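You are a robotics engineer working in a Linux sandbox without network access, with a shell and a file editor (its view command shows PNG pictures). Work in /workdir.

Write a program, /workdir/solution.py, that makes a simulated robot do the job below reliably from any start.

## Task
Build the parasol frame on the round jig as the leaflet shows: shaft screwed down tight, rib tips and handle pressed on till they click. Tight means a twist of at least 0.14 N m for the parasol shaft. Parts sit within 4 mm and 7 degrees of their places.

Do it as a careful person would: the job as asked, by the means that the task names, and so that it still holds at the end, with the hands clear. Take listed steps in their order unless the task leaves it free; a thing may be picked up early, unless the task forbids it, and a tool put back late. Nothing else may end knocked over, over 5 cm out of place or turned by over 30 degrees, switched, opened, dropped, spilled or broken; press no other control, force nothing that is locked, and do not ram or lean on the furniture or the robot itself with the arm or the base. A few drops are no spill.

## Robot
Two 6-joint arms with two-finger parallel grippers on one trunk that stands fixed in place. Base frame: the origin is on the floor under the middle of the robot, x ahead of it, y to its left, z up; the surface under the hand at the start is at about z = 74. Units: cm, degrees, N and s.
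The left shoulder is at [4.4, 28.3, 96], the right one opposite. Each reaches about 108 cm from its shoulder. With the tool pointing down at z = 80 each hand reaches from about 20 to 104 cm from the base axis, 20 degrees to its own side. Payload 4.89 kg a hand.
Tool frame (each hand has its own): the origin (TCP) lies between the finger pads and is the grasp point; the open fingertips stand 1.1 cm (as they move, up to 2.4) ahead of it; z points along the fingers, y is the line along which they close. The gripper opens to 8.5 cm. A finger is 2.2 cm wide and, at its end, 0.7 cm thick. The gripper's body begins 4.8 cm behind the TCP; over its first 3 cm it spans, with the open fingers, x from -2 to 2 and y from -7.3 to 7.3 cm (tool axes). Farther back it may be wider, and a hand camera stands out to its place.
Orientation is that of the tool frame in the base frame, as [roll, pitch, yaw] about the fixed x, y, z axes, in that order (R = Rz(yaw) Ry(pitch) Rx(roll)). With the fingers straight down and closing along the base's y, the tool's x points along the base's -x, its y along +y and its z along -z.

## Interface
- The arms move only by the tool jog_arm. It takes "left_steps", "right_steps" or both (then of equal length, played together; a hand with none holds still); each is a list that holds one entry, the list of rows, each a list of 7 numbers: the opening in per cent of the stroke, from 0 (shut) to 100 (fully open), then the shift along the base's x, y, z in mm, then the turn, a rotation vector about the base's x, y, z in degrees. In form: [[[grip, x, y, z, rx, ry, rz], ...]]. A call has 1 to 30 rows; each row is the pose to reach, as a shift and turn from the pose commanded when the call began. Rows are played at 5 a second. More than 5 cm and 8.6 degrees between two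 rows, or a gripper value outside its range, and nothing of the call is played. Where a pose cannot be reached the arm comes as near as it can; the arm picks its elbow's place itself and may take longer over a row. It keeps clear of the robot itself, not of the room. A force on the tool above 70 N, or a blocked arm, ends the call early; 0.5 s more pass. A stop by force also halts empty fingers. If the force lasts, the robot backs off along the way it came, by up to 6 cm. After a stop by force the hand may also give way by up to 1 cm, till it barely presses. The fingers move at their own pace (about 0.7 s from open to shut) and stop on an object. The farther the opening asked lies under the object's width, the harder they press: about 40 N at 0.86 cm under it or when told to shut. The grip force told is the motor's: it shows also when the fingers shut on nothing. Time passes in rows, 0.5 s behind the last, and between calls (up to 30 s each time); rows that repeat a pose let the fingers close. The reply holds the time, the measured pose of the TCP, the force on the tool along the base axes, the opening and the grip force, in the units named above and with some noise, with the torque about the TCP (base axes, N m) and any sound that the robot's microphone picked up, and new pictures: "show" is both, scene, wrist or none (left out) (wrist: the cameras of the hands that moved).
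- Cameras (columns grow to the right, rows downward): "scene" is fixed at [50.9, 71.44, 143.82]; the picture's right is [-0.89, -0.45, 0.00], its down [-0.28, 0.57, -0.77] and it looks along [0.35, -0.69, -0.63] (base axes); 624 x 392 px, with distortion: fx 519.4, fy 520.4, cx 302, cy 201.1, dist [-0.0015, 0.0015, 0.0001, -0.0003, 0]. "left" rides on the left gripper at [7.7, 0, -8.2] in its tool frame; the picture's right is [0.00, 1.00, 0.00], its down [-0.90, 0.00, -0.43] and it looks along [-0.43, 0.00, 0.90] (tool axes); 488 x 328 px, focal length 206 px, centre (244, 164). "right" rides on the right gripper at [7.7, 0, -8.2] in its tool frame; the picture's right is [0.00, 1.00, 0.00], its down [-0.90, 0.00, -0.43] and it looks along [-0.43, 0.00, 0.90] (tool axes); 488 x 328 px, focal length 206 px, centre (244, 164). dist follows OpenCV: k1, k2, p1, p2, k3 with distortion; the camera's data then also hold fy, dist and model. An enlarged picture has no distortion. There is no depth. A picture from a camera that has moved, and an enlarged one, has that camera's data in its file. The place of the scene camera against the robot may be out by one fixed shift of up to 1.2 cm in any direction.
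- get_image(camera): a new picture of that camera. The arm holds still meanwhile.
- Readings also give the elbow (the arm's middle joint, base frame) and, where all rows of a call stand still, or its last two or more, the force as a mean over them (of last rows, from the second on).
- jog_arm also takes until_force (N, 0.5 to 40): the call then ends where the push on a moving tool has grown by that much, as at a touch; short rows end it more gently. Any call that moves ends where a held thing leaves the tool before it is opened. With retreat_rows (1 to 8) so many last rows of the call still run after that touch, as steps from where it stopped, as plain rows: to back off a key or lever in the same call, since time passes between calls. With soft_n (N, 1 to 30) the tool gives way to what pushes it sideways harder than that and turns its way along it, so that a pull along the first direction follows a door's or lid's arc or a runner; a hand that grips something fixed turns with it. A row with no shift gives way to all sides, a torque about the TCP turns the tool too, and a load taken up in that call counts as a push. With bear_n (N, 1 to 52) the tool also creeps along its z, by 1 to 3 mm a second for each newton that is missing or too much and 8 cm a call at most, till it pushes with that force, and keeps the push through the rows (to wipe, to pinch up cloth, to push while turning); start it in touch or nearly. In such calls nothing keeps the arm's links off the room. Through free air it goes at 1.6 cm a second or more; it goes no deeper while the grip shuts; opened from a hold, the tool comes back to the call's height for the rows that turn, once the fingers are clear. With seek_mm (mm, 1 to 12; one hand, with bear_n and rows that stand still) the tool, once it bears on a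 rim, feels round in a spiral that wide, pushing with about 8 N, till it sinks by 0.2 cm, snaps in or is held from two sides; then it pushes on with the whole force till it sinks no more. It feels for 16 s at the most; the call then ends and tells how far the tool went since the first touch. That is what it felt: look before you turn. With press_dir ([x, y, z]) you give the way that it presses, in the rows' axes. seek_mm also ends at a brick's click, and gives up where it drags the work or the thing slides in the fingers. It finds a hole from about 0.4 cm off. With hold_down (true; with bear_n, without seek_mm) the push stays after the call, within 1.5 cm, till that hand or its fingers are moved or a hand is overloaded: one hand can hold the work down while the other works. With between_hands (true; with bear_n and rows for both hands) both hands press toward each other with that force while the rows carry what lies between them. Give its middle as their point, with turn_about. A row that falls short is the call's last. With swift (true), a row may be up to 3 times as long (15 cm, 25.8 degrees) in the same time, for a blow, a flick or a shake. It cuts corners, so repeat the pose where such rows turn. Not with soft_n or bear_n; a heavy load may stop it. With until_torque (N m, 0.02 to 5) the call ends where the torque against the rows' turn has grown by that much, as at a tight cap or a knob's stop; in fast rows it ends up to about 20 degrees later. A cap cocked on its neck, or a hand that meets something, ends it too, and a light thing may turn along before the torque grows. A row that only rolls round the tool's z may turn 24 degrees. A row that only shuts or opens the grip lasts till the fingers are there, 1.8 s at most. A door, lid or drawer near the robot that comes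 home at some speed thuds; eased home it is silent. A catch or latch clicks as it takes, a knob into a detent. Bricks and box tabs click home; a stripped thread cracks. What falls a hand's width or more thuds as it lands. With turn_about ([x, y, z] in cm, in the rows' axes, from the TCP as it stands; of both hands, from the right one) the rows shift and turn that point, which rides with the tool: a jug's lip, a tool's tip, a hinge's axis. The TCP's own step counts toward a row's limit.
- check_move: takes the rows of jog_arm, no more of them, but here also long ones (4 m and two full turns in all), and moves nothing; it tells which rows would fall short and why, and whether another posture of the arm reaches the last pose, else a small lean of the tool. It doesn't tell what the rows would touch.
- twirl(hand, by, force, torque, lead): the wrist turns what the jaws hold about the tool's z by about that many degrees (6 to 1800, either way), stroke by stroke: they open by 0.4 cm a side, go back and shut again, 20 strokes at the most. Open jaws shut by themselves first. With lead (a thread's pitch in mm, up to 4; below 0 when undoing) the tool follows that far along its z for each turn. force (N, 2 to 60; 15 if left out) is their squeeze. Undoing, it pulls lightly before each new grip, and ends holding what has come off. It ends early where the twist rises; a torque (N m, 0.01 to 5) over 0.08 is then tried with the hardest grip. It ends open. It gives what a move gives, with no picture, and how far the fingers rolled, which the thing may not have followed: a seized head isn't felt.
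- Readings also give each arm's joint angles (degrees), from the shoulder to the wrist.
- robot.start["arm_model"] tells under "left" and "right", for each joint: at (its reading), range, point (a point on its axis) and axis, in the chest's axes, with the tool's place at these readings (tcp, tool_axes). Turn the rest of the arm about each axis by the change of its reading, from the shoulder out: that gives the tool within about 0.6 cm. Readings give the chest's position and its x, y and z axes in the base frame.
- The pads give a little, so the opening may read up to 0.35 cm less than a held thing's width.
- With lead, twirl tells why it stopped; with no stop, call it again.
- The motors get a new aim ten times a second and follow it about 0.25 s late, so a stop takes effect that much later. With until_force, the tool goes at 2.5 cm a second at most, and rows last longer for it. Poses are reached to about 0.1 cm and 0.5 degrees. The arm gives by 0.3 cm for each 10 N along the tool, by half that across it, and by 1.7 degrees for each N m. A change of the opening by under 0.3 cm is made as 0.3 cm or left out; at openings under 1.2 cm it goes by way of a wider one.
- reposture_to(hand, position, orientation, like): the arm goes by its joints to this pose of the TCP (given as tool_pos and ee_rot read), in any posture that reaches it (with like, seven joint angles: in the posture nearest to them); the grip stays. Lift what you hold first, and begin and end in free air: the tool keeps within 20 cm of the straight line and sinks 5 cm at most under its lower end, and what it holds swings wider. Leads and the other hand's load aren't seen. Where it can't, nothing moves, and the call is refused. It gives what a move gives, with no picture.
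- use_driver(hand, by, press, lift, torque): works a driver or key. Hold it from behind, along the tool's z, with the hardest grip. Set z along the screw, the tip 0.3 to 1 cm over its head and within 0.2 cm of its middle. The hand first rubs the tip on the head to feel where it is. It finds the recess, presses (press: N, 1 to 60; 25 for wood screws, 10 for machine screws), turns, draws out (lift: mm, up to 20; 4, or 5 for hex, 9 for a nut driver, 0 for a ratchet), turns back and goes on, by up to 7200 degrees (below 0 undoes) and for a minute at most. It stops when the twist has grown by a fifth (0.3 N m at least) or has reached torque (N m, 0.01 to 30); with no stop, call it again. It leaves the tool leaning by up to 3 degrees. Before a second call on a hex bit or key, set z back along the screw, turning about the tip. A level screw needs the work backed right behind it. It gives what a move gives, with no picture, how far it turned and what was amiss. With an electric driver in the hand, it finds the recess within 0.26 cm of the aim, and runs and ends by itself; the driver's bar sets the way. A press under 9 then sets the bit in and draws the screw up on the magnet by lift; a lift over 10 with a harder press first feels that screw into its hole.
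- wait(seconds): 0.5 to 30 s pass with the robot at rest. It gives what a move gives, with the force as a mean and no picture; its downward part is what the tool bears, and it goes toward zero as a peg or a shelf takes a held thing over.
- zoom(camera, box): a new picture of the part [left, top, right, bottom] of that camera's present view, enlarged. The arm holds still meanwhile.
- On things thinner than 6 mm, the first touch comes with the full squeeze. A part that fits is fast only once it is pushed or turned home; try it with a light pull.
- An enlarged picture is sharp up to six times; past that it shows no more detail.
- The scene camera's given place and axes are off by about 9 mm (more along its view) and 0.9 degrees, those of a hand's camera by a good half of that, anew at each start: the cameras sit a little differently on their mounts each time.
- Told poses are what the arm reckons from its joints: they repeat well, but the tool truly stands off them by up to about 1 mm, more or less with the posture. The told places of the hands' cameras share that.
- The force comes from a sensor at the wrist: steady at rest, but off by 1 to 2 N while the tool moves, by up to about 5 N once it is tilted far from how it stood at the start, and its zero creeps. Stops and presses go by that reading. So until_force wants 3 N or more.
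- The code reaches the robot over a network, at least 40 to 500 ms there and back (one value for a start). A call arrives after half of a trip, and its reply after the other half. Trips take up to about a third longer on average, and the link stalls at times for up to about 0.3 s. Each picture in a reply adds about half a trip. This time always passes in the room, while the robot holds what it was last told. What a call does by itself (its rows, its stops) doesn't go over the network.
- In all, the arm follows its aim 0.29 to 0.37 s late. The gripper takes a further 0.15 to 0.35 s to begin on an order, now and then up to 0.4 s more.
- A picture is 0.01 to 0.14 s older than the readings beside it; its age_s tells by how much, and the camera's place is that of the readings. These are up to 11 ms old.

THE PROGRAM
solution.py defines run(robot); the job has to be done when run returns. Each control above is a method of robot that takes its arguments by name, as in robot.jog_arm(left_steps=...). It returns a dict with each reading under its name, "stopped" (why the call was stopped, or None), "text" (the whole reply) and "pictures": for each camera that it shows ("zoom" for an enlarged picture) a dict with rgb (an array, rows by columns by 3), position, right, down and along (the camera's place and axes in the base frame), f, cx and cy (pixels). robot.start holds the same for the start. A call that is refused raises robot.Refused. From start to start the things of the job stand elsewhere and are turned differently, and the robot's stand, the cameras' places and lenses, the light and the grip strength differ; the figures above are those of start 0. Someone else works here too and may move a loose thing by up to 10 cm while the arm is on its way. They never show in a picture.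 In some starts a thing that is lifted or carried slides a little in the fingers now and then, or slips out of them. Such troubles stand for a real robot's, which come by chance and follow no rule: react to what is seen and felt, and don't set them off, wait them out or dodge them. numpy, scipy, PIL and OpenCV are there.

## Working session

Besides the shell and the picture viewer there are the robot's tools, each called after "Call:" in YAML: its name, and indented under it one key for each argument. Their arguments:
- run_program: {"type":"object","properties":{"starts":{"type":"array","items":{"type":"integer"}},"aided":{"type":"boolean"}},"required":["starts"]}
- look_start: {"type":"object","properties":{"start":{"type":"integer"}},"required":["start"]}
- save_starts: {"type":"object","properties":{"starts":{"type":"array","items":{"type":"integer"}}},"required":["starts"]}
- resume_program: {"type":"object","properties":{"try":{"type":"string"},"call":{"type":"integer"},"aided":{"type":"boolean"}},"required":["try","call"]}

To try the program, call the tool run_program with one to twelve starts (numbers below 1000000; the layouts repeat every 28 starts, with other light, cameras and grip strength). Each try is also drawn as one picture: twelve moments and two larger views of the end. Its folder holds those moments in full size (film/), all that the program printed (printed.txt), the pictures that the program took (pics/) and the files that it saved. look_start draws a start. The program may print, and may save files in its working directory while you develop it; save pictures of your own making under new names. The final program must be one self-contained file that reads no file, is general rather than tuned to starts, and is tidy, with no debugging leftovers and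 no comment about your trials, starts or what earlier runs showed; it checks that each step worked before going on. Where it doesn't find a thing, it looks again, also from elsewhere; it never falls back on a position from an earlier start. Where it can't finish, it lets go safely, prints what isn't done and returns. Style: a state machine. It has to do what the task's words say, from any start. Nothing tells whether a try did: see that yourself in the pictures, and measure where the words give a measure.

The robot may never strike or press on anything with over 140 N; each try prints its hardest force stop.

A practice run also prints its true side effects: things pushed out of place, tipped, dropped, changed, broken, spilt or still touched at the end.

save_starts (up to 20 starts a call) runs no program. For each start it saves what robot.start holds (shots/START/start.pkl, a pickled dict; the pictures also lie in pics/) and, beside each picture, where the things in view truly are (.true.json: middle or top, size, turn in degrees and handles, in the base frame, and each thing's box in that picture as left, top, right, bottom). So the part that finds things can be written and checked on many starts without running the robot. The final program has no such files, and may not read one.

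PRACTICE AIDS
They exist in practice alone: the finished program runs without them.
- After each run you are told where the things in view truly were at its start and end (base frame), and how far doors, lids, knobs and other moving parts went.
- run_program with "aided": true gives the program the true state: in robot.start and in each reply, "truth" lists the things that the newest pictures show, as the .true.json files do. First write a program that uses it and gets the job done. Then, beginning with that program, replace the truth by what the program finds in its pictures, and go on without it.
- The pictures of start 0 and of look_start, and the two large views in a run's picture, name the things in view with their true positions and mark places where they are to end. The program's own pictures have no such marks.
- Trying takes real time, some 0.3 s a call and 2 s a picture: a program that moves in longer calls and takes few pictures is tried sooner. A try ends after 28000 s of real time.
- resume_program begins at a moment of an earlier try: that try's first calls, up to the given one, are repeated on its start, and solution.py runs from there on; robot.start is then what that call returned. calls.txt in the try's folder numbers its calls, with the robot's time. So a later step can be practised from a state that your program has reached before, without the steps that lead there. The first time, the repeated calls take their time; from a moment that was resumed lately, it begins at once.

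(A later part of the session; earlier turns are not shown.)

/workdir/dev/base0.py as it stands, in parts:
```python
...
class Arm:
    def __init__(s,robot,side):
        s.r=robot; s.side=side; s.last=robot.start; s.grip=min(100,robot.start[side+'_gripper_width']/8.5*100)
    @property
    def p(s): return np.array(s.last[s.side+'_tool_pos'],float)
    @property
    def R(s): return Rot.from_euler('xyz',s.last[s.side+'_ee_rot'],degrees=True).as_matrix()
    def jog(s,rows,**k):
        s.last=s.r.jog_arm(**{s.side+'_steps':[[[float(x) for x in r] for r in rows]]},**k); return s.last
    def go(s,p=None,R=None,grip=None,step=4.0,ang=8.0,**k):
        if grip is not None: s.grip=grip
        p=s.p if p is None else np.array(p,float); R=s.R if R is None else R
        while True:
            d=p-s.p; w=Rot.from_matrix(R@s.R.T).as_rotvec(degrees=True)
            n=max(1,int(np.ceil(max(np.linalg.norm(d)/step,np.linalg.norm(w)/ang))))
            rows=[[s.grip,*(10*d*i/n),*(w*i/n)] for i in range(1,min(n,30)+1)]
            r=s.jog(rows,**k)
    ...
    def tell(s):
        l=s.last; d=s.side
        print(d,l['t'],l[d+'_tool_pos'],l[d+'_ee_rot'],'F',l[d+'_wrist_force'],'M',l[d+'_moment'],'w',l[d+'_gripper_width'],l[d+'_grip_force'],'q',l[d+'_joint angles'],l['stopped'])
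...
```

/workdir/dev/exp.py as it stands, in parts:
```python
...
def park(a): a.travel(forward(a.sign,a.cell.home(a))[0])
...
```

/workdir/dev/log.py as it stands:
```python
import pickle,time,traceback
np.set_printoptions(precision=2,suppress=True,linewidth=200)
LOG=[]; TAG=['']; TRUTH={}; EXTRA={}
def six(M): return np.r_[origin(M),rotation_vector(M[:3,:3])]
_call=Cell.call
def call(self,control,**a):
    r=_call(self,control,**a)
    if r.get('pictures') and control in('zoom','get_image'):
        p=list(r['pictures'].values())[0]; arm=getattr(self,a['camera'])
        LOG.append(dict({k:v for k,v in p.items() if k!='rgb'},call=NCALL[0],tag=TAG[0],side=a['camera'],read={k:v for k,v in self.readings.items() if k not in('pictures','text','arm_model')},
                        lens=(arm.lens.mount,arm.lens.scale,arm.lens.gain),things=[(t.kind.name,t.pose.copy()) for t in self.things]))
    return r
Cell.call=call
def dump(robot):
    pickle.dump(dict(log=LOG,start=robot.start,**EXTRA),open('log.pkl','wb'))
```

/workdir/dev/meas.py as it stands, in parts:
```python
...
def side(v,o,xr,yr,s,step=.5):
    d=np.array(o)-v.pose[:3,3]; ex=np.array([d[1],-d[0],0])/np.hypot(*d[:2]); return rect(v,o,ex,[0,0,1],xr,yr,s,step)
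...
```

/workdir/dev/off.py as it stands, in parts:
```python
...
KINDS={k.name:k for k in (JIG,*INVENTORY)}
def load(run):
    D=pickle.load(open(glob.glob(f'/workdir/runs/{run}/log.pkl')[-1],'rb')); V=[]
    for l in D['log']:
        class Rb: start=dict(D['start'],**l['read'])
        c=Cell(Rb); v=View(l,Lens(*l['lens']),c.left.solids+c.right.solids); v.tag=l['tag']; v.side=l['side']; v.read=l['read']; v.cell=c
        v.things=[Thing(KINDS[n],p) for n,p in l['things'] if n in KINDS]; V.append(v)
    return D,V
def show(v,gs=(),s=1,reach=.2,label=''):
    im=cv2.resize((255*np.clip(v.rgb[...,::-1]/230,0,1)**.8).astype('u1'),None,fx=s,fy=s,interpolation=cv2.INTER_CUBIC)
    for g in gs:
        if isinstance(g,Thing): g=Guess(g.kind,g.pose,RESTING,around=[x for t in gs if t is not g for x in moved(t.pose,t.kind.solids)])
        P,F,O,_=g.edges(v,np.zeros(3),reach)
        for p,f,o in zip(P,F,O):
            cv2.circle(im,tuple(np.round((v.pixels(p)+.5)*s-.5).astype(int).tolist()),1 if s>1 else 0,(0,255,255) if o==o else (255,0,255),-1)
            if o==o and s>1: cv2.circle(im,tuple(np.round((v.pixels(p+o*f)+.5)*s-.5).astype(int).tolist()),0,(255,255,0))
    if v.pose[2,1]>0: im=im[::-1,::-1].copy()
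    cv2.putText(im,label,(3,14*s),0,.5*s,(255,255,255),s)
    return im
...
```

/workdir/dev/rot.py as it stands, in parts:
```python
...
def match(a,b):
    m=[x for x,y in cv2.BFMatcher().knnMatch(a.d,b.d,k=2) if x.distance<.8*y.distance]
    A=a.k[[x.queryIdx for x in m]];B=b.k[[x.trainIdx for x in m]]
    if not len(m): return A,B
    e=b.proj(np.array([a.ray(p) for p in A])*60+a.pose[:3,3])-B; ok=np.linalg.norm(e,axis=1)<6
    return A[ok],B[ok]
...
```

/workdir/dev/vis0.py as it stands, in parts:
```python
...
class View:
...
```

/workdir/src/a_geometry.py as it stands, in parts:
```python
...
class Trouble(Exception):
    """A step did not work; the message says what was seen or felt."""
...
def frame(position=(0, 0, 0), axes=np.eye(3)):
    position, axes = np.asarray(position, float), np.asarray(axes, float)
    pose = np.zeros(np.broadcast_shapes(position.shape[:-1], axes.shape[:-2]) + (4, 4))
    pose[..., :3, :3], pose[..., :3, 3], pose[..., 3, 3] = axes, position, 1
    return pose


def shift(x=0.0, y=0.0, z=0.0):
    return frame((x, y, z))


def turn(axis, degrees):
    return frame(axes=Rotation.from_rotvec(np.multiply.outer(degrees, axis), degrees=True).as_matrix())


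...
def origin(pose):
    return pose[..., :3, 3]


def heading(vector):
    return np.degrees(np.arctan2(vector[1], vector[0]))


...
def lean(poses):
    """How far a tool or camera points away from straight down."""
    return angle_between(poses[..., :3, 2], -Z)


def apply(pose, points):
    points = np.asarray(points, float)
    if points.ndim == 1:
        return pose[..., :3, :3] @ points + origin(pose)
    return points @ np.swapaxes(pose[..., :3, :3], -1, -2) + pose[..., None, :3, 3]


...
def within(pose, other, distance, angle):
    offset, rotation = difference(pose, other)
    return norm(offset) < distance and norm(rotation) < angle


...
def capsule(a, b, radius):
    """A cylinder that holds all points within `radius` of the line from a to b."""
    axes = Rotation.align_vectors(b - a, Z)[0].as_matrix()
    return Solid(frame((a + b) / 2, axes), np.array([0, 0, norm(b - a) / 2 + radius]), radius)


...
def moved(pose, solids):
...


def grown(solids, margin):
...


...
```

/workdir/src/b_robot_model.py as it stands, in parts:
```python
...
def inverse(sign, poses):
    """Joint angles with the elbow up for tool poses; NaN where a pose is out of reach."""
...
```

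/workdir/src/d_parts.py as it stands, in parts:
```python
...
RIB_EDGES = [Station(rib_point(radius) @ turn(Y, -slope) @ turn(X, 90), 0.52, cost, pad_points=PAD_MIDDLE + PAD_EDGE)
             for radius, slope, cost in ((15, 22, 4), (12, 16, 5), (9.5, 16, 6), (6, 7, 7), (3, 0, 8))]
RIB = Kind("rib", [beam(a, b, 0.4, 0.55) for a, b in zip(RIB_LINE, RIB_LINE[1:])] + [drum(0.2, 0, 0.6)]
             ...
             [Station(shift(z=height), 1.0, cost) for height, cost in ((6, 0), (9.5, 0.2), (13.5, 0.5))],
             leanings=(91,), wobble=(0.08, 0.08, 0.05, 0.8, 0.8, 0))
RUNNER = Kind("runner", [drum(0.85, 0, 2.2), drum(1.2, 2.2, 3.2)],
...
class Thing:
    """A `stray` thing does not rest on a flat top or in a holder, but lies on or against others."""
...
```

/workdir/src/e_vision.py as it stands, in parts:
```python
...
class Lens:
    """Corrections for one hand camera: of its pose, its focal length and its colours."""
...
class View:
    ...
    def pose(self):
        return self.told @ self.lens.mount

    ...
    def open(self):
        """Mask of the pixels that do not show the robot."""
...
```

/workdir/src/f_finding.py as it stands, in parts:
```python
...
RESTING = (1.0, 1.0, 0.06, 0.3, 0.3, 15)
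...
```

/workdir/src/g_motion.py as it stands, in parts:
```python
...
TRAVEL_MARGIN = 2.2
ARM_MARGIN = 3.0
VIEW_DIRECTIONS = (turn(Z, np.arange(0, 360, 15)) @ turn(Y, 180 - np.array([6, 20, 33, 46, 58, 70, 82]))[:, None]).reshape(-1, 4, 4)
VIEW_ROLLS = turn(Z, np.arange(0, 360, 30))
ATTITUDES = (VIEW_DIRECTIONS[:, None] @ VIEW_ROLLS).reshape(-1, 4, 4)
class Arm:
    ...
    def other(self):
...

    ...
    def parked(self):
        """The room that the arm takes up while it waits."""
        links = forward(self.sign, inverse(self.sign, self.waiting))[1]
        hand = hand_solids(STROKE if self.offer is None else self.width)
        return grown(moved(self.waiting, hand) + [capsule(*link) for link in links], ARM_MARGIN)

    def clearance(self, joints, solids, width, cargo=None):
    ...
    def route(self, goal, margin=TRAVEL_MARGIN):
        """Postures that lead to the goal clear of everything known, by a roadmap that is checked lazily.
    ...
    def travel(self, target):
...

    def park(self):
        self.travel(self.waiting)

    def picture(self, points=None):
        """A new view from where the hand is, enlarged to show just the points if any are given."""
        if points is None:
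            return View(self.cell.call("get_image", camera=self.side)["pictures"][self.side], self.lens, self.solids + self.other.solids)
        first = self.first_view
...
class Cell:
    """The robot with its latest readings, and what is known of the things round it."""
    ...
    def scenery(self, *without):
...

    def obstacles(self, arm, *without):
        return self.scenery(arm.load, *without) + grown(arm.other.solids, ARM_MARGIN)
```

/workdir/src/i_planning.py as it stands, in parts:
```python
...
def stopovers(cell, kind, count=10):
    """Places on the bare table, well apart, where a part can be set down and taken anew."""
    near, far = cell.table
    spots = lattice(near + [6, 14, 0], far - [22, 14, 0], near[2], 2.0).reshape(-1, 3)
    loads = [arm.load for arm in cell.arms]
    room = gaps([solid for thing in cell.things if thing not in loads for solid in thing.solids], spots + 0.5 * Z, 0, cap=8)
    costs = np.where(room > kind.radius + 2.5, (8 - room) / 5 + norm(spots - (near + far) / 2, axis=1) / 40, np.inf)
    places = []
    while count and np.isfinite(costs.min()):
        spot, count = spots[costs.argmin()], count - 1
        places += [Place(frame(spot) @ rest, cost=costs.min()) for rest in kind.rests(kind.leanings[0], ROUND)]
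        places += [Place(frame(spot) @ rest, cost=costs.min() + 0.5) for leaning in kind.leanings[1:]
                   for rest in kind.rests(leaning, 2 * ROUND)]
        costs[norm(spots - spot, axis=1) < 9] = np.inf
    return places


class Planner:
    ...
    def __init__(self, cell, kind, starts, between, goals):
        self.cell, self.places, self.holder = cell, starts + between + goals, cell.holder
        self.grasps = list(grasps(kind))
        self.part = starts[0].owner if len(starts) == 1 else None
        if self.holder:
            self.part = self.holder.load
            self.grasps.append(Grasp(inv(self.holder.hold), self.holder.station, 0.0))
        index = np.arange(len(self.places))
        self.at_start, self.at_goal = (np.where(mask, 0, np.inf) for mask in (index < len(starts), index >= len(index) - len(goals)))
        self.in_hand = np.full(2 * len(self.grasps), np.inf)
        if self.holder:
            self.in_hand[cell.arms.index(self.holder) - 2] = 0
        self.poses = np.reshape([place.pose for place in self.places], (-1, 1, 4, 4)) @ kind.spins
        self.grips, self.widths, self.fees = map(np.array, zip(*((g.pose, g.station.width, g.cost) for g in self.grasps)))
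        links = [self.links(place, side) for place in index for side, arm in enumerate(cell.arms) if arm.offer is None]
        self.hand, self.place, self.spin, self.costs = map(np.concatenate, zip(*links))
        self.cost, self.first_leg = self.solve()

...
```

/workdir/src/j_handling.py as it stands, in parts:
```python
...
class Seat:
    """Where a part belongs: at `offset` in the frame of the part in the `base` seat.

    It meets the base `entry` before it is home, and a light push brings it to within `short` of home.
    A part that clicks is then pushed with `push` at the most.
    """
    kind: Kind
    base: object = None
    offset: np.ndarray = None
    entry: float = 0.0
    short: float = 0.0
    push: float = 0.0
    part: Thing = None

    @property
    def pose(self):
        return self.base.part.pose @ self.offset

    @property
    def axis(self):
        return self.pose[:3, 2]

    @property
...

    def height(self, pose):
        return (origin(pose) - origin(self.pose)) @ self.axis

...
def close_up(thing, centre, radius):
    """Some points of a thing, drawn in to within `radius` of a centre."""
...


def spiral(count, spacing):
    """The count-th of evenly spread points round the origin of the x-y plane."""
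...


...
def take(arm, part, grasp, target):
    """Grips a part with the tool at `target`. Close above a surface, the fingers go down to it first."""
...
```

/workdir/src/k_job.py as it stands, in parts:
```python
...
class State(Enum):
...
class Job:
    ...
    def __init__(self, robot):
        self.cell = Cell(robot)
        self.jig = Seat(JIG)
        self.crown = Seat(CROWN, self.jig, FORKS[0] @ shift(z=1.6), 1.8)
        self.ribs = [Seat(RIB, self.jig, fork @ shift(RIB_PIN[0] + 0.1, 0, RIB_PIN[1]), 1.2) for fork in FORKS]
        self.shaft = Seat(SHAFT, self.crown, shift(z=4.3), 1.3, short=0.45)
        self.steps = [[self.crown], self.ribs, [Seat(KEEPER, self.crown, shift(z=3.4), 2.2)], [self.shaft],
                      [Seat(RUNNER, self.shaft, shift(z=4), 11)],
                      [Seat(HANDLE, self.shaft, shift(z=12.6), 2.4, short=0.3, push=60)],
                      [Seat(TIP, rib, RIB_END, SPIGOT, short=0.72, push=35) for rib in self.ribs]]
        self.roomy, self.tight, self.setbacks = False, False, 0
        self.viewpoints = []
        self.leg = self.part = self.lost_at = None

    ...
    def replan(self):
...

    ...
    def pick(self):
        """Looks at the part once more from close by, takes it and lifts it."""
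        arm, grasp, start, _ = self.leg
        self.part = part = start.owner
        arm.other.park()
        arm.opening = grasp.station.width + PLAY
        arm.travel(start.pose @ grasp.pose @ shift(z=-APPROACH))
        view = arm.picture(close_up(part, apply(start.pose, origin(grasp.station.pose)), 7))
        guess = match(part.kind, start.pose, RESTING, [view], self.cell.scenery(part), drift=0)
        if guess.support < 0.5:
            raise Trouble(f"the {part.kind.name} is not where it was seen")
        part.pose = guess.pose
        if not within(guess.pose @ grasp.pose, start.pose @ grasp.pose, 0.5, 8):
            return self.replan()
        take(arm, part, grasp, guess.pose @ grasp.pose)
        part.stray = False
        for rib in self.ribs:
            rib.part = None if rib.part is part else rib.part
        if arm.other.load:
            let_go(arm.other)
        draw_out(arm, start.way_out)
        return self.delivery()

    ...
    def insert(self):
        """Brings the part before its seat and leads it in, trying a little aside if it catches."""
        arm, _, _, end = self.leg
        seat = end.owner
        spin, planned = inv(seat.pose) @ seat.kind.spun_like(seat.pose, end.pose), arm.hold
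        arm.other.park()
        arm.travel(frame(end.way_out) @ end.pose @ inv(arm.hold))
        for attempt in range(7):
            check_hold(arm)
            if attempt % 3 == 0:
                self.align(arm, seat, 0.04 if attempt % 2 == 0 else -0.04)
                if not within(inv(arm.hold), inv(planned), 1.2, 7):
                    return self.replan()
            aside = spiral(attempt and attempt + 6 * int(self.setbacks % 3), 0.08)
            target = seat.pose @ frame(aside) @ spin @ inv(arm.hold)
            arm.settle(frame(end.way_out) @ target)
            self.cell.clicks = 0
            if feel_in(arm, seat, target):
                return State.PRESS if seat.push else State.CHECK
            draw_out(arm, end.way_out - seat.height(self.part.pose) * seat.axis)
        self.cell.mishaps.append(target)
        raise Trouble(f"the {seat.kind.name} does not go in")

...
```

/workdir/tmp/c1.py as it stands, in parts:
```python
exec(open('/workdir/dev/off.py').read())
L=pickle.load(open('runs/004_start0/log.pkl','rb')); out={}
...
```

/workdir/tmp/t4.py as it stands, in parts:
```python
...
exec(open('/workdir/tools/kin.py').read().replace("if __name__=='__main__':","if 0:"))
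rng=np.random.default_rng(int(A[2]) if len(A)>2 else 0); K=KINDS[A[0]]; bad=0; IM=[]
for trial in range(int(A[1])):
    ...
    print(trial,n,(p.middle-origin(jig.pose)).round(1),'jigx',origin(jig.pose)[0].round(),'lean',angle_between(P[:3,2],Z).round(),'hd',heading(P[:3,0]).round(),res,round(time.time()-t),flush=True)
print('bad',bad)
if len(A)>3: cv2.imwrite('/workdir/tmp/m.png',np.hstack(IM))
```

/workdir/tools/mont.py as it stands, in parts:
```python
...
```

```bash
cd /workdir && tools/e <<'E'
sub('/workdir/dev/log.py','''    return r
Cell.call=call''','''        with open(f'img{(len(LOG)-1)//150}.bin','ab') as f:
            b=cv2.imencode('.jpg',p['rgb'],[cv2.IMWRITE_JPEG_QUALITY,98,cv2.IMWRITE_JPEG_SAMPLING_FACTOR,cv2.IMWRITE_JPEG_SAMPLING_FACTOR_444])[1].tobytes()
            LOG[-1]['img']=(f.name,f.tell(),len(b)); f.write(b)
    return r
Cell.call=call''')
sub('/workdir/dev/off.py',('def load(run):','def show('),'''class Lazy:
    def __init__(s,run,D): s.run,s.D=run,D
    def __len__(s): return len(s.D['log'])
    def __getitem__(s,i):
        if isinstance(i,slice): return [s[j] for j in range(*i.indices(len(s)))]
        D=s.D; l=dict(D['log'][i])
        if 'img' in l:
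            n,a,b=l['img']; f=open(f'/workdir/runs/{s.run}/{n}','rb'); f.seek(a); l['rgb']=cv2.imdecode(np.frombuffer(f.read(b),'u1'),1)
        elif 'rgb' not in l: l['rgb']=np.zeros((328,488,3),'u1')
        class Rb: start=dict(D['start'],**l['read'])
        c=Cell(Rb); v=View(l,Lens(*l['lens']),c.left.solids+c.right.solids); v.tag=l['tag']; v.side=l['side']; v.read=l['read']; v.cell=c; v.call=l.get('call'); v.truth=l.get('truth')
        v.things=[Thing(KINDS[n],p) for n,p in l['things'] if n in KINDS]; return v
def load(run):
    D=pickle.load(open(f'/workdir/runs/{run}/log.pkl','rb')); return D,Lazy(run,D)
''')
E
cat > tools/drops.py <<'E'
"""where injected parts truly came to rest"""
import sys,re,glob,pickle,numpy as np
NAME={'rib':'parasol rib','crown':'red crown','keeper disc':'keeper disc','shaft':'parasol shaft','runner':'red runner','handle':'red handle','rib tip':'red rib tip'}
for d in sorted(glob.glob(f'/workdir/runs/{sys.argv[1]}*')):
    L=pickle.load(open(d+'/log.pkl','rb'))['log']; P=open(d+'/printed.txt').read(); jig=next(p for n,p in L[-1]['things'] if n=='jig')[:3,3]
    for k,at,call,rest in re.findall(r'inject (.*?) \[(.*?)\] (\d+)\n.*\n((?:(?!inject)[A-Z_]+:.*\n)*)',P):
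        if len(sys.argv)>2 and k not in sys.argv[2].split(','): continue
        call=int(call); T=lambda a,b:[t for l in L if a<l['call']<b for t in l.get('truth') or [] if t['name']==NAME[k]]
        old=[t['centre'] for t in T(0,call)] or [[0,0,0]]; new=[t for t in T(call,call+48) if np.linalg.norm(np.subtract(old,t['centre']),axis=1).min()>.45]
        t=new[-1] if new else None
        print(d[-2:],k,(np.array(at.split(),float)-jig).round().astype(int),'->',t and ((t['centre']-jig).round(1).tolist(),t['yaw'],t['tilt']),'setbacks',rest.count('\n'))
E
python3 tools/drops.py 020 | sort -k2,2 -s | tr -d ','
```

```text
57 crown [0 0 6] -> ([-0.0 -0.0 4.4] 90.0 0) setbacks 0
59 crown [ 13 -38   6] -> ([12.7 -37.7 2.8] 78.0 0) setbacks 0
61 crown [  5 -21  10] -> ([-9.0 -20.6 2.3] -157.0 137) setbacks 10
63 crown [ 2 -4  8] -> ([3.6 -3.3 3.8] 21.0 41) setbacks 0
66 crown [-2 -9 11] -> ([-4.5 -21.4 2.3] 145.0 137) setbacks 2
67 crown [ 2 -9 10] -> ([5.2 -3.4 3.4] -65.0 137) setbacks 2
69 crown [ 3 -9  8] -> ([5.4 -4.5 3.4] -144.0 137) setbacks 0
57 handle [-5 -8 17] -> ([-48.2 -1.8 -72.6] 84.0 86) setbacks 7
69 handle [ 2 -6 23] -> None setbacks 0
56 keeper disc [ 15 -41   4] -> ([15.4 -41.4 0.5] -156.0 0) setbacks 0
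63 keeper disc [-3 -7  9] -> ([-4.0 -6.8 1.7] 137.0 0) setbacks 0
65 keeper disc [  5 -10  10] -> ([3.3 -10.1 1.7] -77.0 0) setbacks 0
56 rib [-3 28  8] -> ([-2.5 29.3 4.2] -97.0 79) setbacks 2
57 rib [ 6 11 11] -> ([7.0 16.1 0.2] -128.0 90) setbacks 0
58 rib [ 5 17 12] -> ([5.5 18.3 0.3] -90.0 90) setbacks 0
58 rib [ 1 27 11] -> ([-2.5 27.0 2.7] 169.0 83) setbacks 6
59 rib [ 8  4 11] -> ([8.6 5.0 5.0] 28.0 100) setbacks 15
60 rib [ 0 32 10] -> ([-0.2 32.7 4.9] -28.0 70) setbacks 0
60 rib [-2  8 13] -> ([-3.0 6.8 1.4] 51.0 90) setbacks 5
63 rib [ 0 37  9] -> ([-0.4 35.0 4.2] 115.0 73) setbacks 0
64 rib [ 0 -9  8] -> ([0.1 -9.8 6.8] -90.0 68) setbacks 0
64 rib [ 8  4 12] -> ([9.1 -2.4 3.4] 72.0 100) setbacks 7
65 rib [ 9 39  9] -> ([8.3 38.6 4.1] -22.0 70) setbacks 0
65 rib tip [-13 -20   4] -> ([-14.0 -18.8 0.6] 145.0 90) setbacks 0
65 rib tip [-15   4  14] -> ([-14.0 10.2 0.6] 126.0 90) setbacks 0
66 rib [ 3 18 12] -> ([4.9 16.2 0.3] 98.0 90) setbacks 6
67 rib [ 9 13 12] -> ([6.5 15.4 0.2] -94.0 90) setbacks 7
69 rib [-4 17  8] -> ([-5.3 16.7 5.0] -4.0 69) setbacks 0
69 rib [-3 24 13] -> ([-4.2 24.6 5.0] -64.0 70) setbacks 0
69 rib tip [-6 15 11] -> ([-14.3 13.5 0.5] 31.0 90) setbacks 0
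69 rib tip [ -9 -33   4] -> ([-11.0 -29.7 0.5] -14.0 90) setbacks 0
69 rib tip [-14 -16  12] -> ([-18.5 -6.5 0.5] -58.0 90) setbacks 0
65 runner [-11 -12  11] -> ([-14.4 -11.0 1.1] -84.0 84) setbacks 0
69 runner [ 0  0 23] -> ([-0.1 -0.0 11.5] -107.0 0) setbacks 0
56 shaft [ -1 -27  14] -> ([-0.5 -26.9 7.6] -99.0 0) setbacks 7
57 shaft [ 1 -1 15] -> ([1.1 -1.5 13.4] -27.0 0) setbacks 1
63 shaft [  9 -15  13] -> ([9.2 -15.3 7.6] -110.0 0) setbacks 7
65 shaft [ 0 -3 15] -> ([-7.3 -12.5 1.7] 135.0 99) setbacks 0
```

```bash
cd /workdir && tools/tr 020_start58 294 400 s | cut -c1-120 | grep -v "RECOVER" | head -24; echo; tools/tr 020_start61 120 290 s | cut -c1-110 | grep -v "RECOVER\|SURVEY" | head -50
```

```text
 !! -
SURVEY call 297 t 880.5
 found rib (array([79.29 17.8  76.61]) 'stray' np.float64(150.0))
 leg left rib w .4 c .3 lean 8.0 8.0 [72.96 13.04 75.26] [72.96 13.04 75.26]
PICK call 340 t 961.2
 fit rib sup .95 seen .51 d [ .04 .04 .03 -.04 -. .01]
OFFER call 346 t 1010.0
 fit rib sup .77 seen .70 d [ . -. -. .02 -.11 . ]
 fit rib sup .78 seen .69 d [ .07 -.01 -.02 .02 -1.69 .02]
 fit rib sup .67 seen .91 d [-.04 -.01 .11 -.06 1.21 .01]
 hold d [ . -. -. .02 -.11 . ]
 leg right rib w .4 c 3.3 lean 54.0 50.0 [79.22 -.67 81.23] [80.66 -8.13 77.76]
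PICK call 352 t 1035.1
 !! the left arm has no free way to [79. -1. 85.]
OFFER call 353 t 1039.3
 fit rib sup .78 seen .69 d [ . -.02 -. -. -.11 .04]
 fit rib sup .79 seen .70 d [ .05 -.02 -.02 . -1.65 .08]
 fit rib sup .80 seen .69 d [-. -.01 .01 .02 -.25 .03]
 hold d [ . -.02 -. -. -.11 .04]
 leg right rib w .4 c 3.3 lean 54.0 50.0 [79.21 -.65 81.28] [80.66 -8.13 77.76]
PICK call 358 t 1059.7
 !! the left arm has no free way to [79. -1. 85.]
OFFER call 359 t 1063.9
 fit rib sup .79 seen .69 d [ . -. -. -.02 -.08 .02]

INSERT call 120 t 331.0
 !! -
 found crown (array([ 73.31 -28.78 76.94]) 'flat' np.float64(136.0))
 leg right crown w 5.2 c .0 lean 39.0 57.0 [ 73.54 -27.63 78.17] [ 68.5 -23.58 74.47]
PICK call 171 t 430.3
 fit crown sup .59 seen .96 d [ .05 -.11 -.03 -2.58 -.5 2.71]
 fit crown sup .60 seen .95 d [ .03 .02 .01 .26 .05 -.29]
 fit crown sup .58 seen .95 d [ .02 .02 . .39 .02 -.38]
 fit crown sup .60 seen .95 d [-. .02 -.02 .5 -.08 -.55]
 fit crown sup .58 seen .96 d [-.01 .04 -.03 .85 -.2 -.9 ]
 fit crown sup .59 seen .95 d [-.04 .09 -.08 1.71 -.6 -1.87]
 fit crown sup .59 seen .96 d [ . .02 -.02 .43 -.2 -.48]
 fit crown sup .59 seen .95 d [ .03 -.01 .01 .11 -.04 -.13]
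 fit crown sup .58 seen .95 d [ .03 -.01 .01 .03 . -.02]
 fit crown sup .61 seen .96 d [ .01 .02 -.01 .42 -.36 -.55]
SET_DOWN call 179 t 481.3
 leg right crown w 5.2 c .0 lean 23.0 20.0 [ 68.57 -23.52 74.47] [82.22 -9. 75.55]
PICK call 186 t 500.4
 fit crown sup .91 seen 1.00 d [ .03 -.08 -.03 -1.41 -.95 1.65]
 fit crown sup .75 seen 1.00 d [ .02 -.03 -. -.72 -.43 .86]
 fit crown sup .72 seen 1.00 d [ .02 -.04 -.01 -1.1 -.45 1.27]
 fit crown sup .72 seen 1.00 d [ .02 -.05 -.01 -1.33 -.38 1.5 ]
 fit crown sup .75 seen 1.00 d [ .01 -.05 -. -1.42 -.26 1.57]
 fit crown sup .76 seen 1.00 d [ .01 -.05 -. -1.45 -.11 1.58]
 fit crown sup .73 seen 1.00 d [ . -.04 -.01 -1.04 .02 1.1 ]
 fit crown sup .71 seen 1.00 d [-. -.04 -.01 -1.18 .16 1.28]
 fit crown sup .74 seen 1.00 d [-.01 -.04 -. -1.11 .26 1.22]
 fit crown sup .87 seen 1.00 d [-.03 -.09 -. -2.25 .88 2.73]
INSERT call 194 t 521.7
 fit crown sup .79 seen 1.42 d [ .05 -.02 -.01 -.05 -.62 -.14]
 fit crown sup .79 seen 1.42 d [ .1 -.01 -.01 -.01 -1.06 -.24]
 fit crown sup .78 seen 1.43 d [ .04 -.02 -.04 -.17 -.21 -.23]
 hold d [ .05 -.02 -.01 -.05 -.62 -.14]
 fit crown sup .78 seen 1.62 d [ .04 -.03 .01 -.24 -.09 -.13]
 fit crown sup .78 seen 1.62 d [ .05 -.01 .02 -.36 -.17 -.21]
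 fit crown sup .78 seen 1.62 d [ .05 . -.07 -.07 -.25 -.19]
 hold d [ .05 -.01 .02 -.36 -.17 -.21]
 fit crown sup .80 seen 1.42 d [-. -. -. .1 -.27 -.13]
 fit crown sup .80 seen 1.42 d [-.01 -.02 -.01 .12 -.33 -.23]
 fit crown sup .80 seen 1.43 d [ .01 -.01 -.05 -.02 -.07 -.15]
 hold d [-. -. -. .1 -.27 -.13]
 !! the crown does not go in
 leg right crown w 5.2 c .0 lean None 19.0 None [82.22 -9. 75.55]
INSERT call 228 t 592.8
 fit crown sup .75 seen 1.53 d [-.03 -.01 .01 -.21 -.03 -.14]
 fit crown sup .75 seen 1.55 d [-.1 -.06 .02 -.58 .39 -.2 ]
 fit crown sup .76 seen 1.55 d [-.02 -.01 -.03 -.12 -.05 -.17]
 hold d [-.03 -.01 .01 -.21 -.03 -.14]
 fit crown sup .73 seen 1.68 d [-.04 .02 .02 -.1 .18 -.09]
 fit crown sup .73 seen 1.66 d [-.12 -.08 .02 -.49 .69 -.11]
```

```bash
cd /workdir && tools/tr 020_start61 194 285 | grep -v "fit\|zoom\|hold" | grep "uf.*stopped\|call\|!!\| l " | sed 's/stopped.*/S/; s/ w .* S/ S/' | cut -c1-70 | awk '{printf "%s |", $0} NR%3==0{print ""}' | head -24; echo; tools/tr 020_start67 124 260 | grep -v "fit\|zoom" | grep "uf.*stopped\|!!\|leg\|found\|hold\|CHECK" | sed 's/stopped.*/S/; s/ w .* S/ S/' | cut -c1-90 | awk '{printf "%s |", $0} NR%2==0{print ""}' | head -20
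```

```text
INSERT call 194 t 521.7 | 199 l 20 [66.26 .2 87.49] F [-2.1 -1.0 -2.3] w 1.44 .1 | 202 r 23 uf [81.97 -9.27 80.55] F [-.5 1.3 .5] S |
 205 r 23 uf [82.16 -9.36 80.82] F [.1 .9 1.4] S | 208 r 24 uf [81.89 -9.23 80.51] F [-.9 -.9 .3] S | 211 l 10 [60.74 8.67 87.92] F [-2.0 -2.1 -2.7] w 1.44 .1 |
 214 r 24 uf [81.89 -9.46 80.69] F [1.0 .9 .7] S | 217 r 23 uf [82.18 -9.29 80.72] F [.3 .7 .4] S | 220 r 23 uf [81.79 -9.27 80.56] F [1.7 .7 .7] S |
 223 l 14 [67.39 2.89 86.65] F [-2.3 -1.4 -2.5] w 1.44 .0 | 226 r 24 uf [82.05 -9.52 80.76] F [-.7 2.3 1.9] S | !! the crown does not go in |
RECOVER call 227 t 590.3 |PLAN call 228 t 592.8 |INSERT call 228 t 592.8 |
 229 l 21 [42.01 30.01 106.06] F [-.6 .2 -.7] w 1.44 .0 | 232 l 19 [61.71 -4.28 90.81] F [-1.1 -.6 -3.0] w 1.44 .1 | 233 l 7 [64.31 -8.65 88.35] F [-1.6 .2 -2.8] w 1.44 .2 |
 236 r 23 uf [82.39 -9.27 80.53] F [.6 .0 .3] S | 239 r 23 uf [82.46 -9.14 80.63] F [.7 -.2 .3] S | 242 r 23 uf [82.24 -9.43 80.7] F [3.8 1.7 1.8] S |
 245 l 15 [70.86 -6.05 86.5] F [-2.3 -.5 -3.2] w 1.44 .1 | 249 r 23 uf [82.66 -9.29 80.76] F [.2 .4 .6] S | 252 r 23 uf [82.28 -9.07 80.73] F [1.4 -.3 1.0] S |
 255 r 23 uf [82.39 -9.58 80.76] F [.7 3.0 3.6] S | 258 l 12 [63.54 -11.21 86.6] F [-1.2 -.3 -3.3] w 1.44 .1 | 263 r 24 uf [82.53 -9.09 80.72] F [.5 .8 .6] S |
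 !! the crown does not go in |RECOVER call 264 t 667.5 |PLAN call 264 t 667.5 |
INSERT call 264 t 667.5 | 265 l 10 [71.24 5.16 90.81] F [-1.6 .2 -2.9] w 1.44 .0 | 266 l 16 [45.16 30.18 102.96] F [-.2 .2 -.4] w 1.44 .0 |
 267 l 7 [41.98 30.01 105.94] F [.2 -.4 -.7] w 1.44 .1 | 271 l 9 [48.11 36.64 111.66] F [-.5 .3 -.8] w 1.44 .3 | 272 l 17 [54.05 5.65 86.64] F [-.7 .2 -3.4] w 1.44 .1 |
 273 l 11 [64.74 -15.91 86.64] F [-1.0 .3 -2.8] w 1.44 .1 | 277 r 5 uf [81.9 -8.48 79.07] F [.2 -.8 -.3] S |CHECK call 277 t 708.8 |
PLAN call 281 t 712.5 |PICK call 281 t 712.5 | !! the right arm has no free way to [ 42. -30. 106.] |
RECOVER call 281 t 712.5 |SURVEY call 281 t 712.5 | !! the right arm has no free way to [ 42. -30. 106.] |
RECOVER call 281 t 712.5 |SURVEY call 281 t 712.5 | !! the right arm has no free way to [ 42. -30. 106.] |
RECOVER call 281 t 712.5 |SURVEY call 281 t 712.5 | !! the right arm has no free way to [ 42. -30. 106.] |
RECOVER call 281 t 712.5 |SURVEY call 281 t 712.5 | !! the right arm has no free way to [ 42. -30. 106.] |
RECOVER call 281 t 712.5 |SURVEY call 281 t 712.5 | !! the right arm has no free way to [ 42. -30. 106.] |
RECOVER call 281 t 712.5 |SURVEY call 281 t 712.5 | !! the right arm has no free way to [ 42. -30. 106.] |
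RECOVER call 281 t 712.5 |SURVEY call 281 t 712.5 | !! the right arm has no free way to [ 42. -30. 106.] |
FINISH call 281 t 712.5 |RECOVER call 281 t 712.5 | 282 l 10 [56.58 1.27 83.97] F [-1.1 .1 -3.2] w 1.44 .0 |
 283 l 9 [57.93 11.01 91.63] F [-1.0 .0 -2.6] w 1.44 .1 | 284 l 16 [42.03 29.97 106.04] F [.1 -.3 -.4] w 1.44 .1 |
 !! - | found crown (array([ 92.15 -18.07 78.19]) 'flat' np.float64(136.0)) |
 leg right crown w 5.2 c .3 lean 11.0 6.0 [ 91.62 -19.12 79.42] [79.09 4.98 78.23] | 183 r 18 uf [78.07 6.71 77.91] F [.6 .8 .1] S |
 leg left crown w 5.2 c .0 lean 46.0 47.0 [79.07 4.98 78.23] [ 72.5 -28.84 74.52] | !! the crown is not where it was seen |
 found crown (array([76.87 5.7  77.02]) 'flat' np.float64(137.0)) | leg left crown w 5.2 c .0 lean 47.0 47.0 [76.77 4.54 78.25] [ 71.92 -29. 74.52] |
 235 l 15 uf [77.18 6.97 76.6] F [-3.0 .0 1.0] S | 243 l 18 uf [72.64 -30.16 77.27] F [-3.6 .4 -.1] S |
 leg right crown w 5.2 c .0 lean 23.0 20.0 [ 71.98 -29.03 74.52] [ 87.26 -14. 75.59] | hold d [ .05 . -.01 -.13 -.6 -.25] |
 260 r 23 uf [86.83 -13.99 80.63] F [1.2 1.1 -1.0] S |
```

```bash
cd /workdir && tools/tr 020_start66 439 600 s | cut -c1-110 | grep -v "RECOVER\|SURVEY" | head -50; echo; tools/tr 020_start67 327 380 s | cut -c1-110 | grep -v "RECOVER\|SURVEY" | head -8
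```

```text
 !! -
 found rib (array([90.86 7.15 74.12]) 'flat' np.float64(90.0))
 leg left rib w .52 c 7.0 lean 30.0 30.0 [82.98 5.54 74.13] [82.98 5.54 74.13]
PICK call 485 t 1340.2
 fit rib sup .96 seen .41 d [ .38 -. .08 -. -.57 -.02]
OFFER call 492 t 1385.4
 fit rib sup .90 seen 1.11 d [ . -.04 .01 -.21 .13 .13]
 fit rib sup .91 seen 1.11 d [ .08 -.01 .02 -.45 .06 .21]
 fit rib sup .92 seen 1.11 d [ .01 -. -. -.34 .05 -.09]
 hold d [ . -.04 .01 -.21 .13 .13]
 leg right rib w .52 c 11.0 lean 29.0 29.0 [71.23 -5.44 93.41] [71.23 -5.44 93.41]
PICK call 498 t 1417.7
 fit rib sup .81 seen .86 d [-. . -.02 -.01 .06 -.02]
 !! the fingers closed to 1.12 cm on the rib which is .52 cm wide
OFFER call 508 t 1443.2
 fit rib sup .95 seen 1.08 d [-.02 -.04 .08 -.19 .35 .15]
 fit rib sup .96 seen 1.09 d [-.02 . .09 -.34 .39 .14]
 fit rib sup .96 seen 1.08 d [-.01 .01 .02 -.23 .14 -.1 ]
 hold d [-.02 -.04 .08 -.19 .35 .15]
 leg right rib w .52 c 11.0 lean 36.0 36.0 [70.04 -2.77 91.59] [70.04 -2.77 91.59]
PICK call 513 t 1476.1
 fit rib sup .06 seen .31 d [ .34 .06 .48 -2.11 2.57 1.23]
 !! the rib is not where it was seen
OFFER call 518 t 1494.0
 fit rib sup .96 seen 1.08 d [ .01 .02 -.02 -.11 -.03 -.11]
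 fit rib sup .96 seen 1.08 d [ .01 .06 -.03 -.24 -.08 -.11]
 fit rib sup .96 seen 1.07 d [ . . -.01 -.25 -.01 -.06]
 hold d [ .01 .02 -.02 -.11 -.03 -.11]
 leg right rib w .52 c 11.0 lean 36.0 36.0 [70.06 -2.68 91.46] [70.06 -2.68 91.46]
PICK call 523 t 1523.7
 fit rib sup .23 seen .05 d [ .31 .1 .33 -1.77 2.15 1.05]
 !! the rib is not where it was seen
OFFER call 529 t 1543.1
 fit rib sup .90 seen 1.10 d [ .01 .01 -.02 -.14 -.03 -.03]
 fit rib sup .90 seen 1.10 d [ .02 .05 -.03 -.33 -.08 .01]
 fit rib sup .91 seen 1.10 d [ .05 -. -.01 -.34 -.09 -.04]
 hold d [ .01 .01 -.02 -.14 -.03 -.03]
 leg right rib w .52 c 11.0 lean 20.0 20.0 [71.12 -3.96 93.43] [71.12 -3.96 93.43]
PICK call 534 t 1572.9
 fit rib sup .62 seen .14 d [ .35 .22 .77 .2 -.13 -.07]
 leg right rib w .52 c 11.0 lean 29.0 29.0 [71.89 -4.38 93.44] [71.89 -4.38 93.44]
PICK call 537 t 1582.8
 !! the left arm has no free way to [82. -3. 85.]
OFFER call 538 t 1587.4
 fit rib sup .95 seen 1.07 d [ . -. -.01 -.14 -.01 -.02]
 fit rib sup .95 seen 1.07 d [-.01 .01 -.02 -.28 -.05 -.02]
 fit rib sup .96 seen 1.07 d [-. . -. -.24 -.01 -.06]
 hold d [ . -. -.01 -.14 -.01 -.02]
 leg right rib w .52 c 11.0 lean 36.0 36.0 [70.02 -2.67 91.48] [70.02 -2.67 91.48]
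PICK call 543 t 1618.2

 !! -
 found rib (array([93.2  1.5  74.21]) 'flat' np.float64(90.0))
 leg left rib w .52 c 7.0 lean 40.0 40.0 [85.23 2.53 74.21] [85.23 2.53 74.21]
PICK call 374 t 1044.8
 fit rib sup .94 seen .30 d [ .09 . .04 .01 .1 -.01]
```

```bash
cd /workdir && tools/e <<'E'
sub('d_','(6, 7, 7), (3, 0, 8))','(6.5, 7, 7), (4.2, 7, 7))','leanings=(91,)','leanings=(0, 91)')
sub('g_','''ARM_MARGIN = 3.0
''','''ARM_MARGIN = 3.0
PASSING_MARGIN = 0.8
''','''        return grown(moved(self.waiting, hand) + [capsule(*link) for link in links], ARM_MARGIN)
''','''        return grown(moved(self.waiting, hand) + [capsule(*link) for link in links], self.margin)
''','''    @property
    def parked(self):''','''    @property
    def margin(self):
        return ARM_MARGIN if self.offer is None else PASSING_MARGIN

    @property
    def parked(self):''','grown(arm.other.solids, ARM_MARGIN)','grown(arm.other.solids, arm.other.margin)',
'''    def park(self):
        self.travel(self.waiting)
''','''    def park(self):
        """Goes to the waiting pose; if the other arm is in the way, that goes first."""
        if not within(self.pose, self.waiting, 0.5, 2):
            if self.route(inverse(self.sign, self.waiting)) is None:
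                self.other.travel(self.other.waiting)
            self.travel(self.waiting)
''')
sub('i_','''spots + 0.5 * Z, 0, cap=8)
    costs = np.where(room > kind.radius + 2.5, (8 - room) / 5 +''','''spots + 0.5 * Z, 0, cap=15)
    costs = np.where(room > kind.radius + 2.5, np.maximum(8 - room, 0) / 5 +''',
'''        self.hand, self.place, self.spin, self.costs = map(np.concatenate, zip(*links))
''','''        self.hand, self.place, self.spin, self.costs = map(np.concatenate, zip(*links, np.zeros((4, 0), int)))
''')
sub('j_','''    A part that clicks is then pushed with `push` at the most.
''','''    A part that clicks is then pushed with `push` at the most. One that catches is tried again at places that lie
    `spacing` apart, and turned either way in steps of `swivel`.
''','''    push: float = 0.0
''','''    push: float = 0.0
    spacing: float = 0.08
    swivel: float = 0.0
''','''    def height(self, pose):''','''    def trial(self, attempt, round_number):
        """The pose to aim for at an attempt; each round of attempts goes farther aside."""
        aside = spiral(attempt and attempt + 6 * (round_number % 3), self.spacing)
        return self.pose @ frame(aside) @ turn(Z, self.swivel * ((attempt + 1) // 2) * (-1) ** attempt)

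    def height(self, pose):''')
sub('k_','''shift(z=1.6), 1.8)''','''shift(z=1.6), 1.8, spacing=0.03, swivel=3)''',
'''            aside = spiral(attempt and attempt + 6 * int(self.setbacks % 3), 0.08)
            target = seat.pose @ frame(aside) @ spin @ inv(arm.hold)
''','''            target = seat.trial(attempt, int(self.setbacks)) @ spin @ inv(arm.hold)
''',('        view = arm.picture(close_up(part, apply(start.pose','        part.stray = False'),'''        part.pose = start.pose
        if not arm.other.load:
            view = arm.picture(close_up(part, apply(start.pose, origin(grasp.station.pose)), 7))
            guess = match(part.kind, start.pose, RESTING, [view], self.cell.scenery(part), drift=0)
            if guess.support < 0.5:
                raise Trouble(f"the {part.kind.name} is not where it was seen")
            part.pose = guess.pose
            if not within(guess.pose @ grasp.pose, start.pose @ grasp.pose, 0.5, 8):
                return self.replan()
        take(arm, part, grasp, part.pose @ grasp.pose)
''')
s=open('/workdir/tmp/t4.py').read()
a=s.index("    try:\n"); b=s.index("print('bad'")
s=s[:a]+'''    info=[trial,n,(p.middle-origin(jig.pose)).round(1),'jigx',origin(jig.pose)[0].round(),'hd',heading(P[:3,0]).round()]; res=[]; st=State.PLAN; have=len(job.fitted)
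    while len(job.fitted)<=have and len(res)<14 and st is not State.FINISH:
        if st is State.PICK: l=job.leg; res.append(f'{l.arm.side[0]}{l.grasp.cost}/{lean(l.start.pose@l.grasp.pose):.0f}>{lean(l.end.pose@l.grasp.pose):.0f}')
        elif st.name in('NUDGE','OFFER','TURN'): res.append(st.name)
        try: st=getattr(job,st.name.lower())()
        except Trouble as e: res.append('!'+str(e)[-28:]); st=State.RECOVER
    bad+=len(job.fitted)<=have
    print(*info,' '.join(res),'OK' if len(job.fitted)>have else 'FAIL',round(time.time()-t),flush=True)
'''+s[b:]
s=s.replace("rng=np.random","SETBACKS_PER_PART=8; rng=np.random")
open('/workdir/tmp/t4.py','w').write(s)
E
export OMP_NUM_THREADS=1; (timeout 560 python3 tmp/t4.py rib 20 1 > tmp/o1.txt 2>&1 &) ; timeout 560 python3 tmp/t4.py rib 20 2 > tmp/o2.txt 2>&1; sleep 10; cat tmp/o1.txt tmp/o2.txt
```

```text
0 6 [1.5 3.4 1.4] jigx 82.0 hd 150.0 l7.0/0>0 OFFER r0/33>0 OK 9
1 3 [-2.7 15.5  0.2] jigx 82.0 hd 180.0 l7.0/10>86 OK 2
2 11 [-1.4 18.5  0.2] jigx 87.0 hd 165.0 r7.0/20>83 OK 3
3 1 [-16.5   2.4   0.2] jigx 82.0 hd 45.0 l8.0/0>0 OFFER r3/44>20 OK 9
4 4 [1.8 7.4 1.4] jigx 92.0 hd -150.0 l7.0/20>20 OFFER r1.5/10>10 OK 9
5 10 [-10.8  -3.5   1.4] jigx 87.0 hd 180.0 l4.3/0>0 OFFER r0/34>10 OK 5
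6 9 [0.1 5.1 1.4] jigx 87.0 hd 0.0 l10.0/0>0 OFFER r0.4/21>0 OK 4
7 11 [-7.  -4.5  1.4] jigx 87.0 hd -45.0 r6.0/0>0 OFFER l1.1/51>50 OK 10
8 11 [-0.9 26.5  0.2] jigx 87.0 hd 0.0 l9.0/0>0 OFFER r0.4/36>10 OK 6
9 8 [ 2.9 12.6  1.4] jigx 87.0 hd -75.0 l7.3/0>0 OFFER r0.4/24>10 OK 8
10 3 [-3.2 10.7  1.4] jigx 82.0 hd 90.0 l4.3/0>0 OFFER r0/21>0 OK 20
11 4 [6.8 7.6 1.4] jigx 92.0 hd -60.0 l10.0/30>30 OFFER r0.4/36>0 OK 4
12 9 [-5.5 -1.5  1.4] jigx 87.0 hd -30.0 l9.0/0>0 OFFER r3/47>10 OK 9
13 13 [-11.5   6.8   1.4] jigx 87.0 hd 45.0 l7.3/0>0 OFFER r0.4/36>10 OK 9
14 12 [-1.1 12.   1.4] jigx 82.0 hd 135.0 l4.8/60>71 OK 2
15 9 [-6.9 23.2  0.2] jigx 87.0 hd -165.0 r7.0/50>73 OK 2
16 1 [-3.9  2.1  1.4] jigx 82.0 hd -150.0 r6.0/0>90 OK 2
17 3 [ 7.3 -5.8  1.4] jigx 82.0 hd 180.0 r7.0/0>0 OFFER l0.3/35>0 OK 7
18 7 [-8.7  5.5  1.4] jigx 87.0 hd -120.0 r7.0/20>83 OK 2
19 6 [-1.9 11.1  1.4] jigx 82.0 hd 60.0 l4/0>0 OFFER r0/21>0 OK 12
bad 0
0 11 [ 2.5 20.1  0.2] jigx 87.0 hd -165.0 r7.0/20>83 OK 3
1 3 [ 2.  20.8  0.2] jigx 82.0 hd -15.0 l7.0/10>86 OK 1
2 12 [-4.1 21.4  0.2] jigx 82.0 hd -120.0 l8.0/30>30 OFFER r1.5/18>20 OK 15
3 6 [-6.5  9.5  1.4] jigx 82.0 hd -60.0 l7.3/10>10 OFFER r4.5/52>30 OK 15
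4 2 [-2.6 20.7  0.2] jigx 82.0 hd 0.0 l6.0/0>0 OFFER r0/23>10 OK 4
5 7 [-5.4  3.4  1.4] jigx 87.0 hd 60.0 l10.0/0>0 OFFER r0.4/21>0 OK 5
6 6 [-3.2 12.2  1.4] jigx 82.0 hd 30.0 l7.0/0>0 OFFER r0/32>10 OK 6
7 3 [-0.3  8.6  1.4] jigx 82.0 hd -75.0 l7.0/0>0 OFFER r0.3/35>0 OK 10
8 7 [ 0.4 -1.6  1.4] jigx 87.0 hd -15.0 r7.0/20>20 OFFER l0.6/30>10 OK 21
9 11 [-3.4 24.8  0.2] jigx 87.0 hd 150.0 l6.0/0>0 OFFER r0/34>10 OK 3
10 8 [-0.9  2.2  1.4] jigx 87.0 hd -165.0 l7.0/20>83 OK 3
11 1 [ 1.7 16.7  0.2] jigx 82.0 hd 0.0 l7.0/10>86 OK 1
12 0 [-3.  12.7  1.4] jigx 82.0 hd -135.0 l7.0/0>0 OFFER r0/21>21 OFFER l3.8/24>30 OK 22
13 8 [ 1.6 -4.8  1.4] jigx 87.0 hd -135.0 r7.0/0>0 OFFER l0.3/24>0 OK 6
14 5 [-8.8 -5.2  1.4] jigx 82.0 hd 90.0 l6.0/0>0 OFFER r0/20>20 OK 12
15 2 [8.9 2.3 1.4] jigx 82.0 hd -45.0 r7.0/30>30 OFFER l0/29>29 OFFER r3/3>0 OK 40
16 13 [ 5.6 11.5  1.4] jigx 87.0 hd 120.0 l10.0/20>20 OFFER r3/20>10 OK 10
17 10 [ 8.4 24.5  0.2] jigx 87.0 hd 105.0 l10.0/30>30 OFFER r3/20>20 OK 14
18 11 [-9.9 11.2  0.2] jigx 87.0 hd 30.0 l6.0/0>0 OFFER r0/34>10 OK 3
19 5 [ 6.6 11.1  1.4] jigx 82.0 hd 105.0 l4.3/10>10 OFFER r0/15>10 OK 5
bad 0
```

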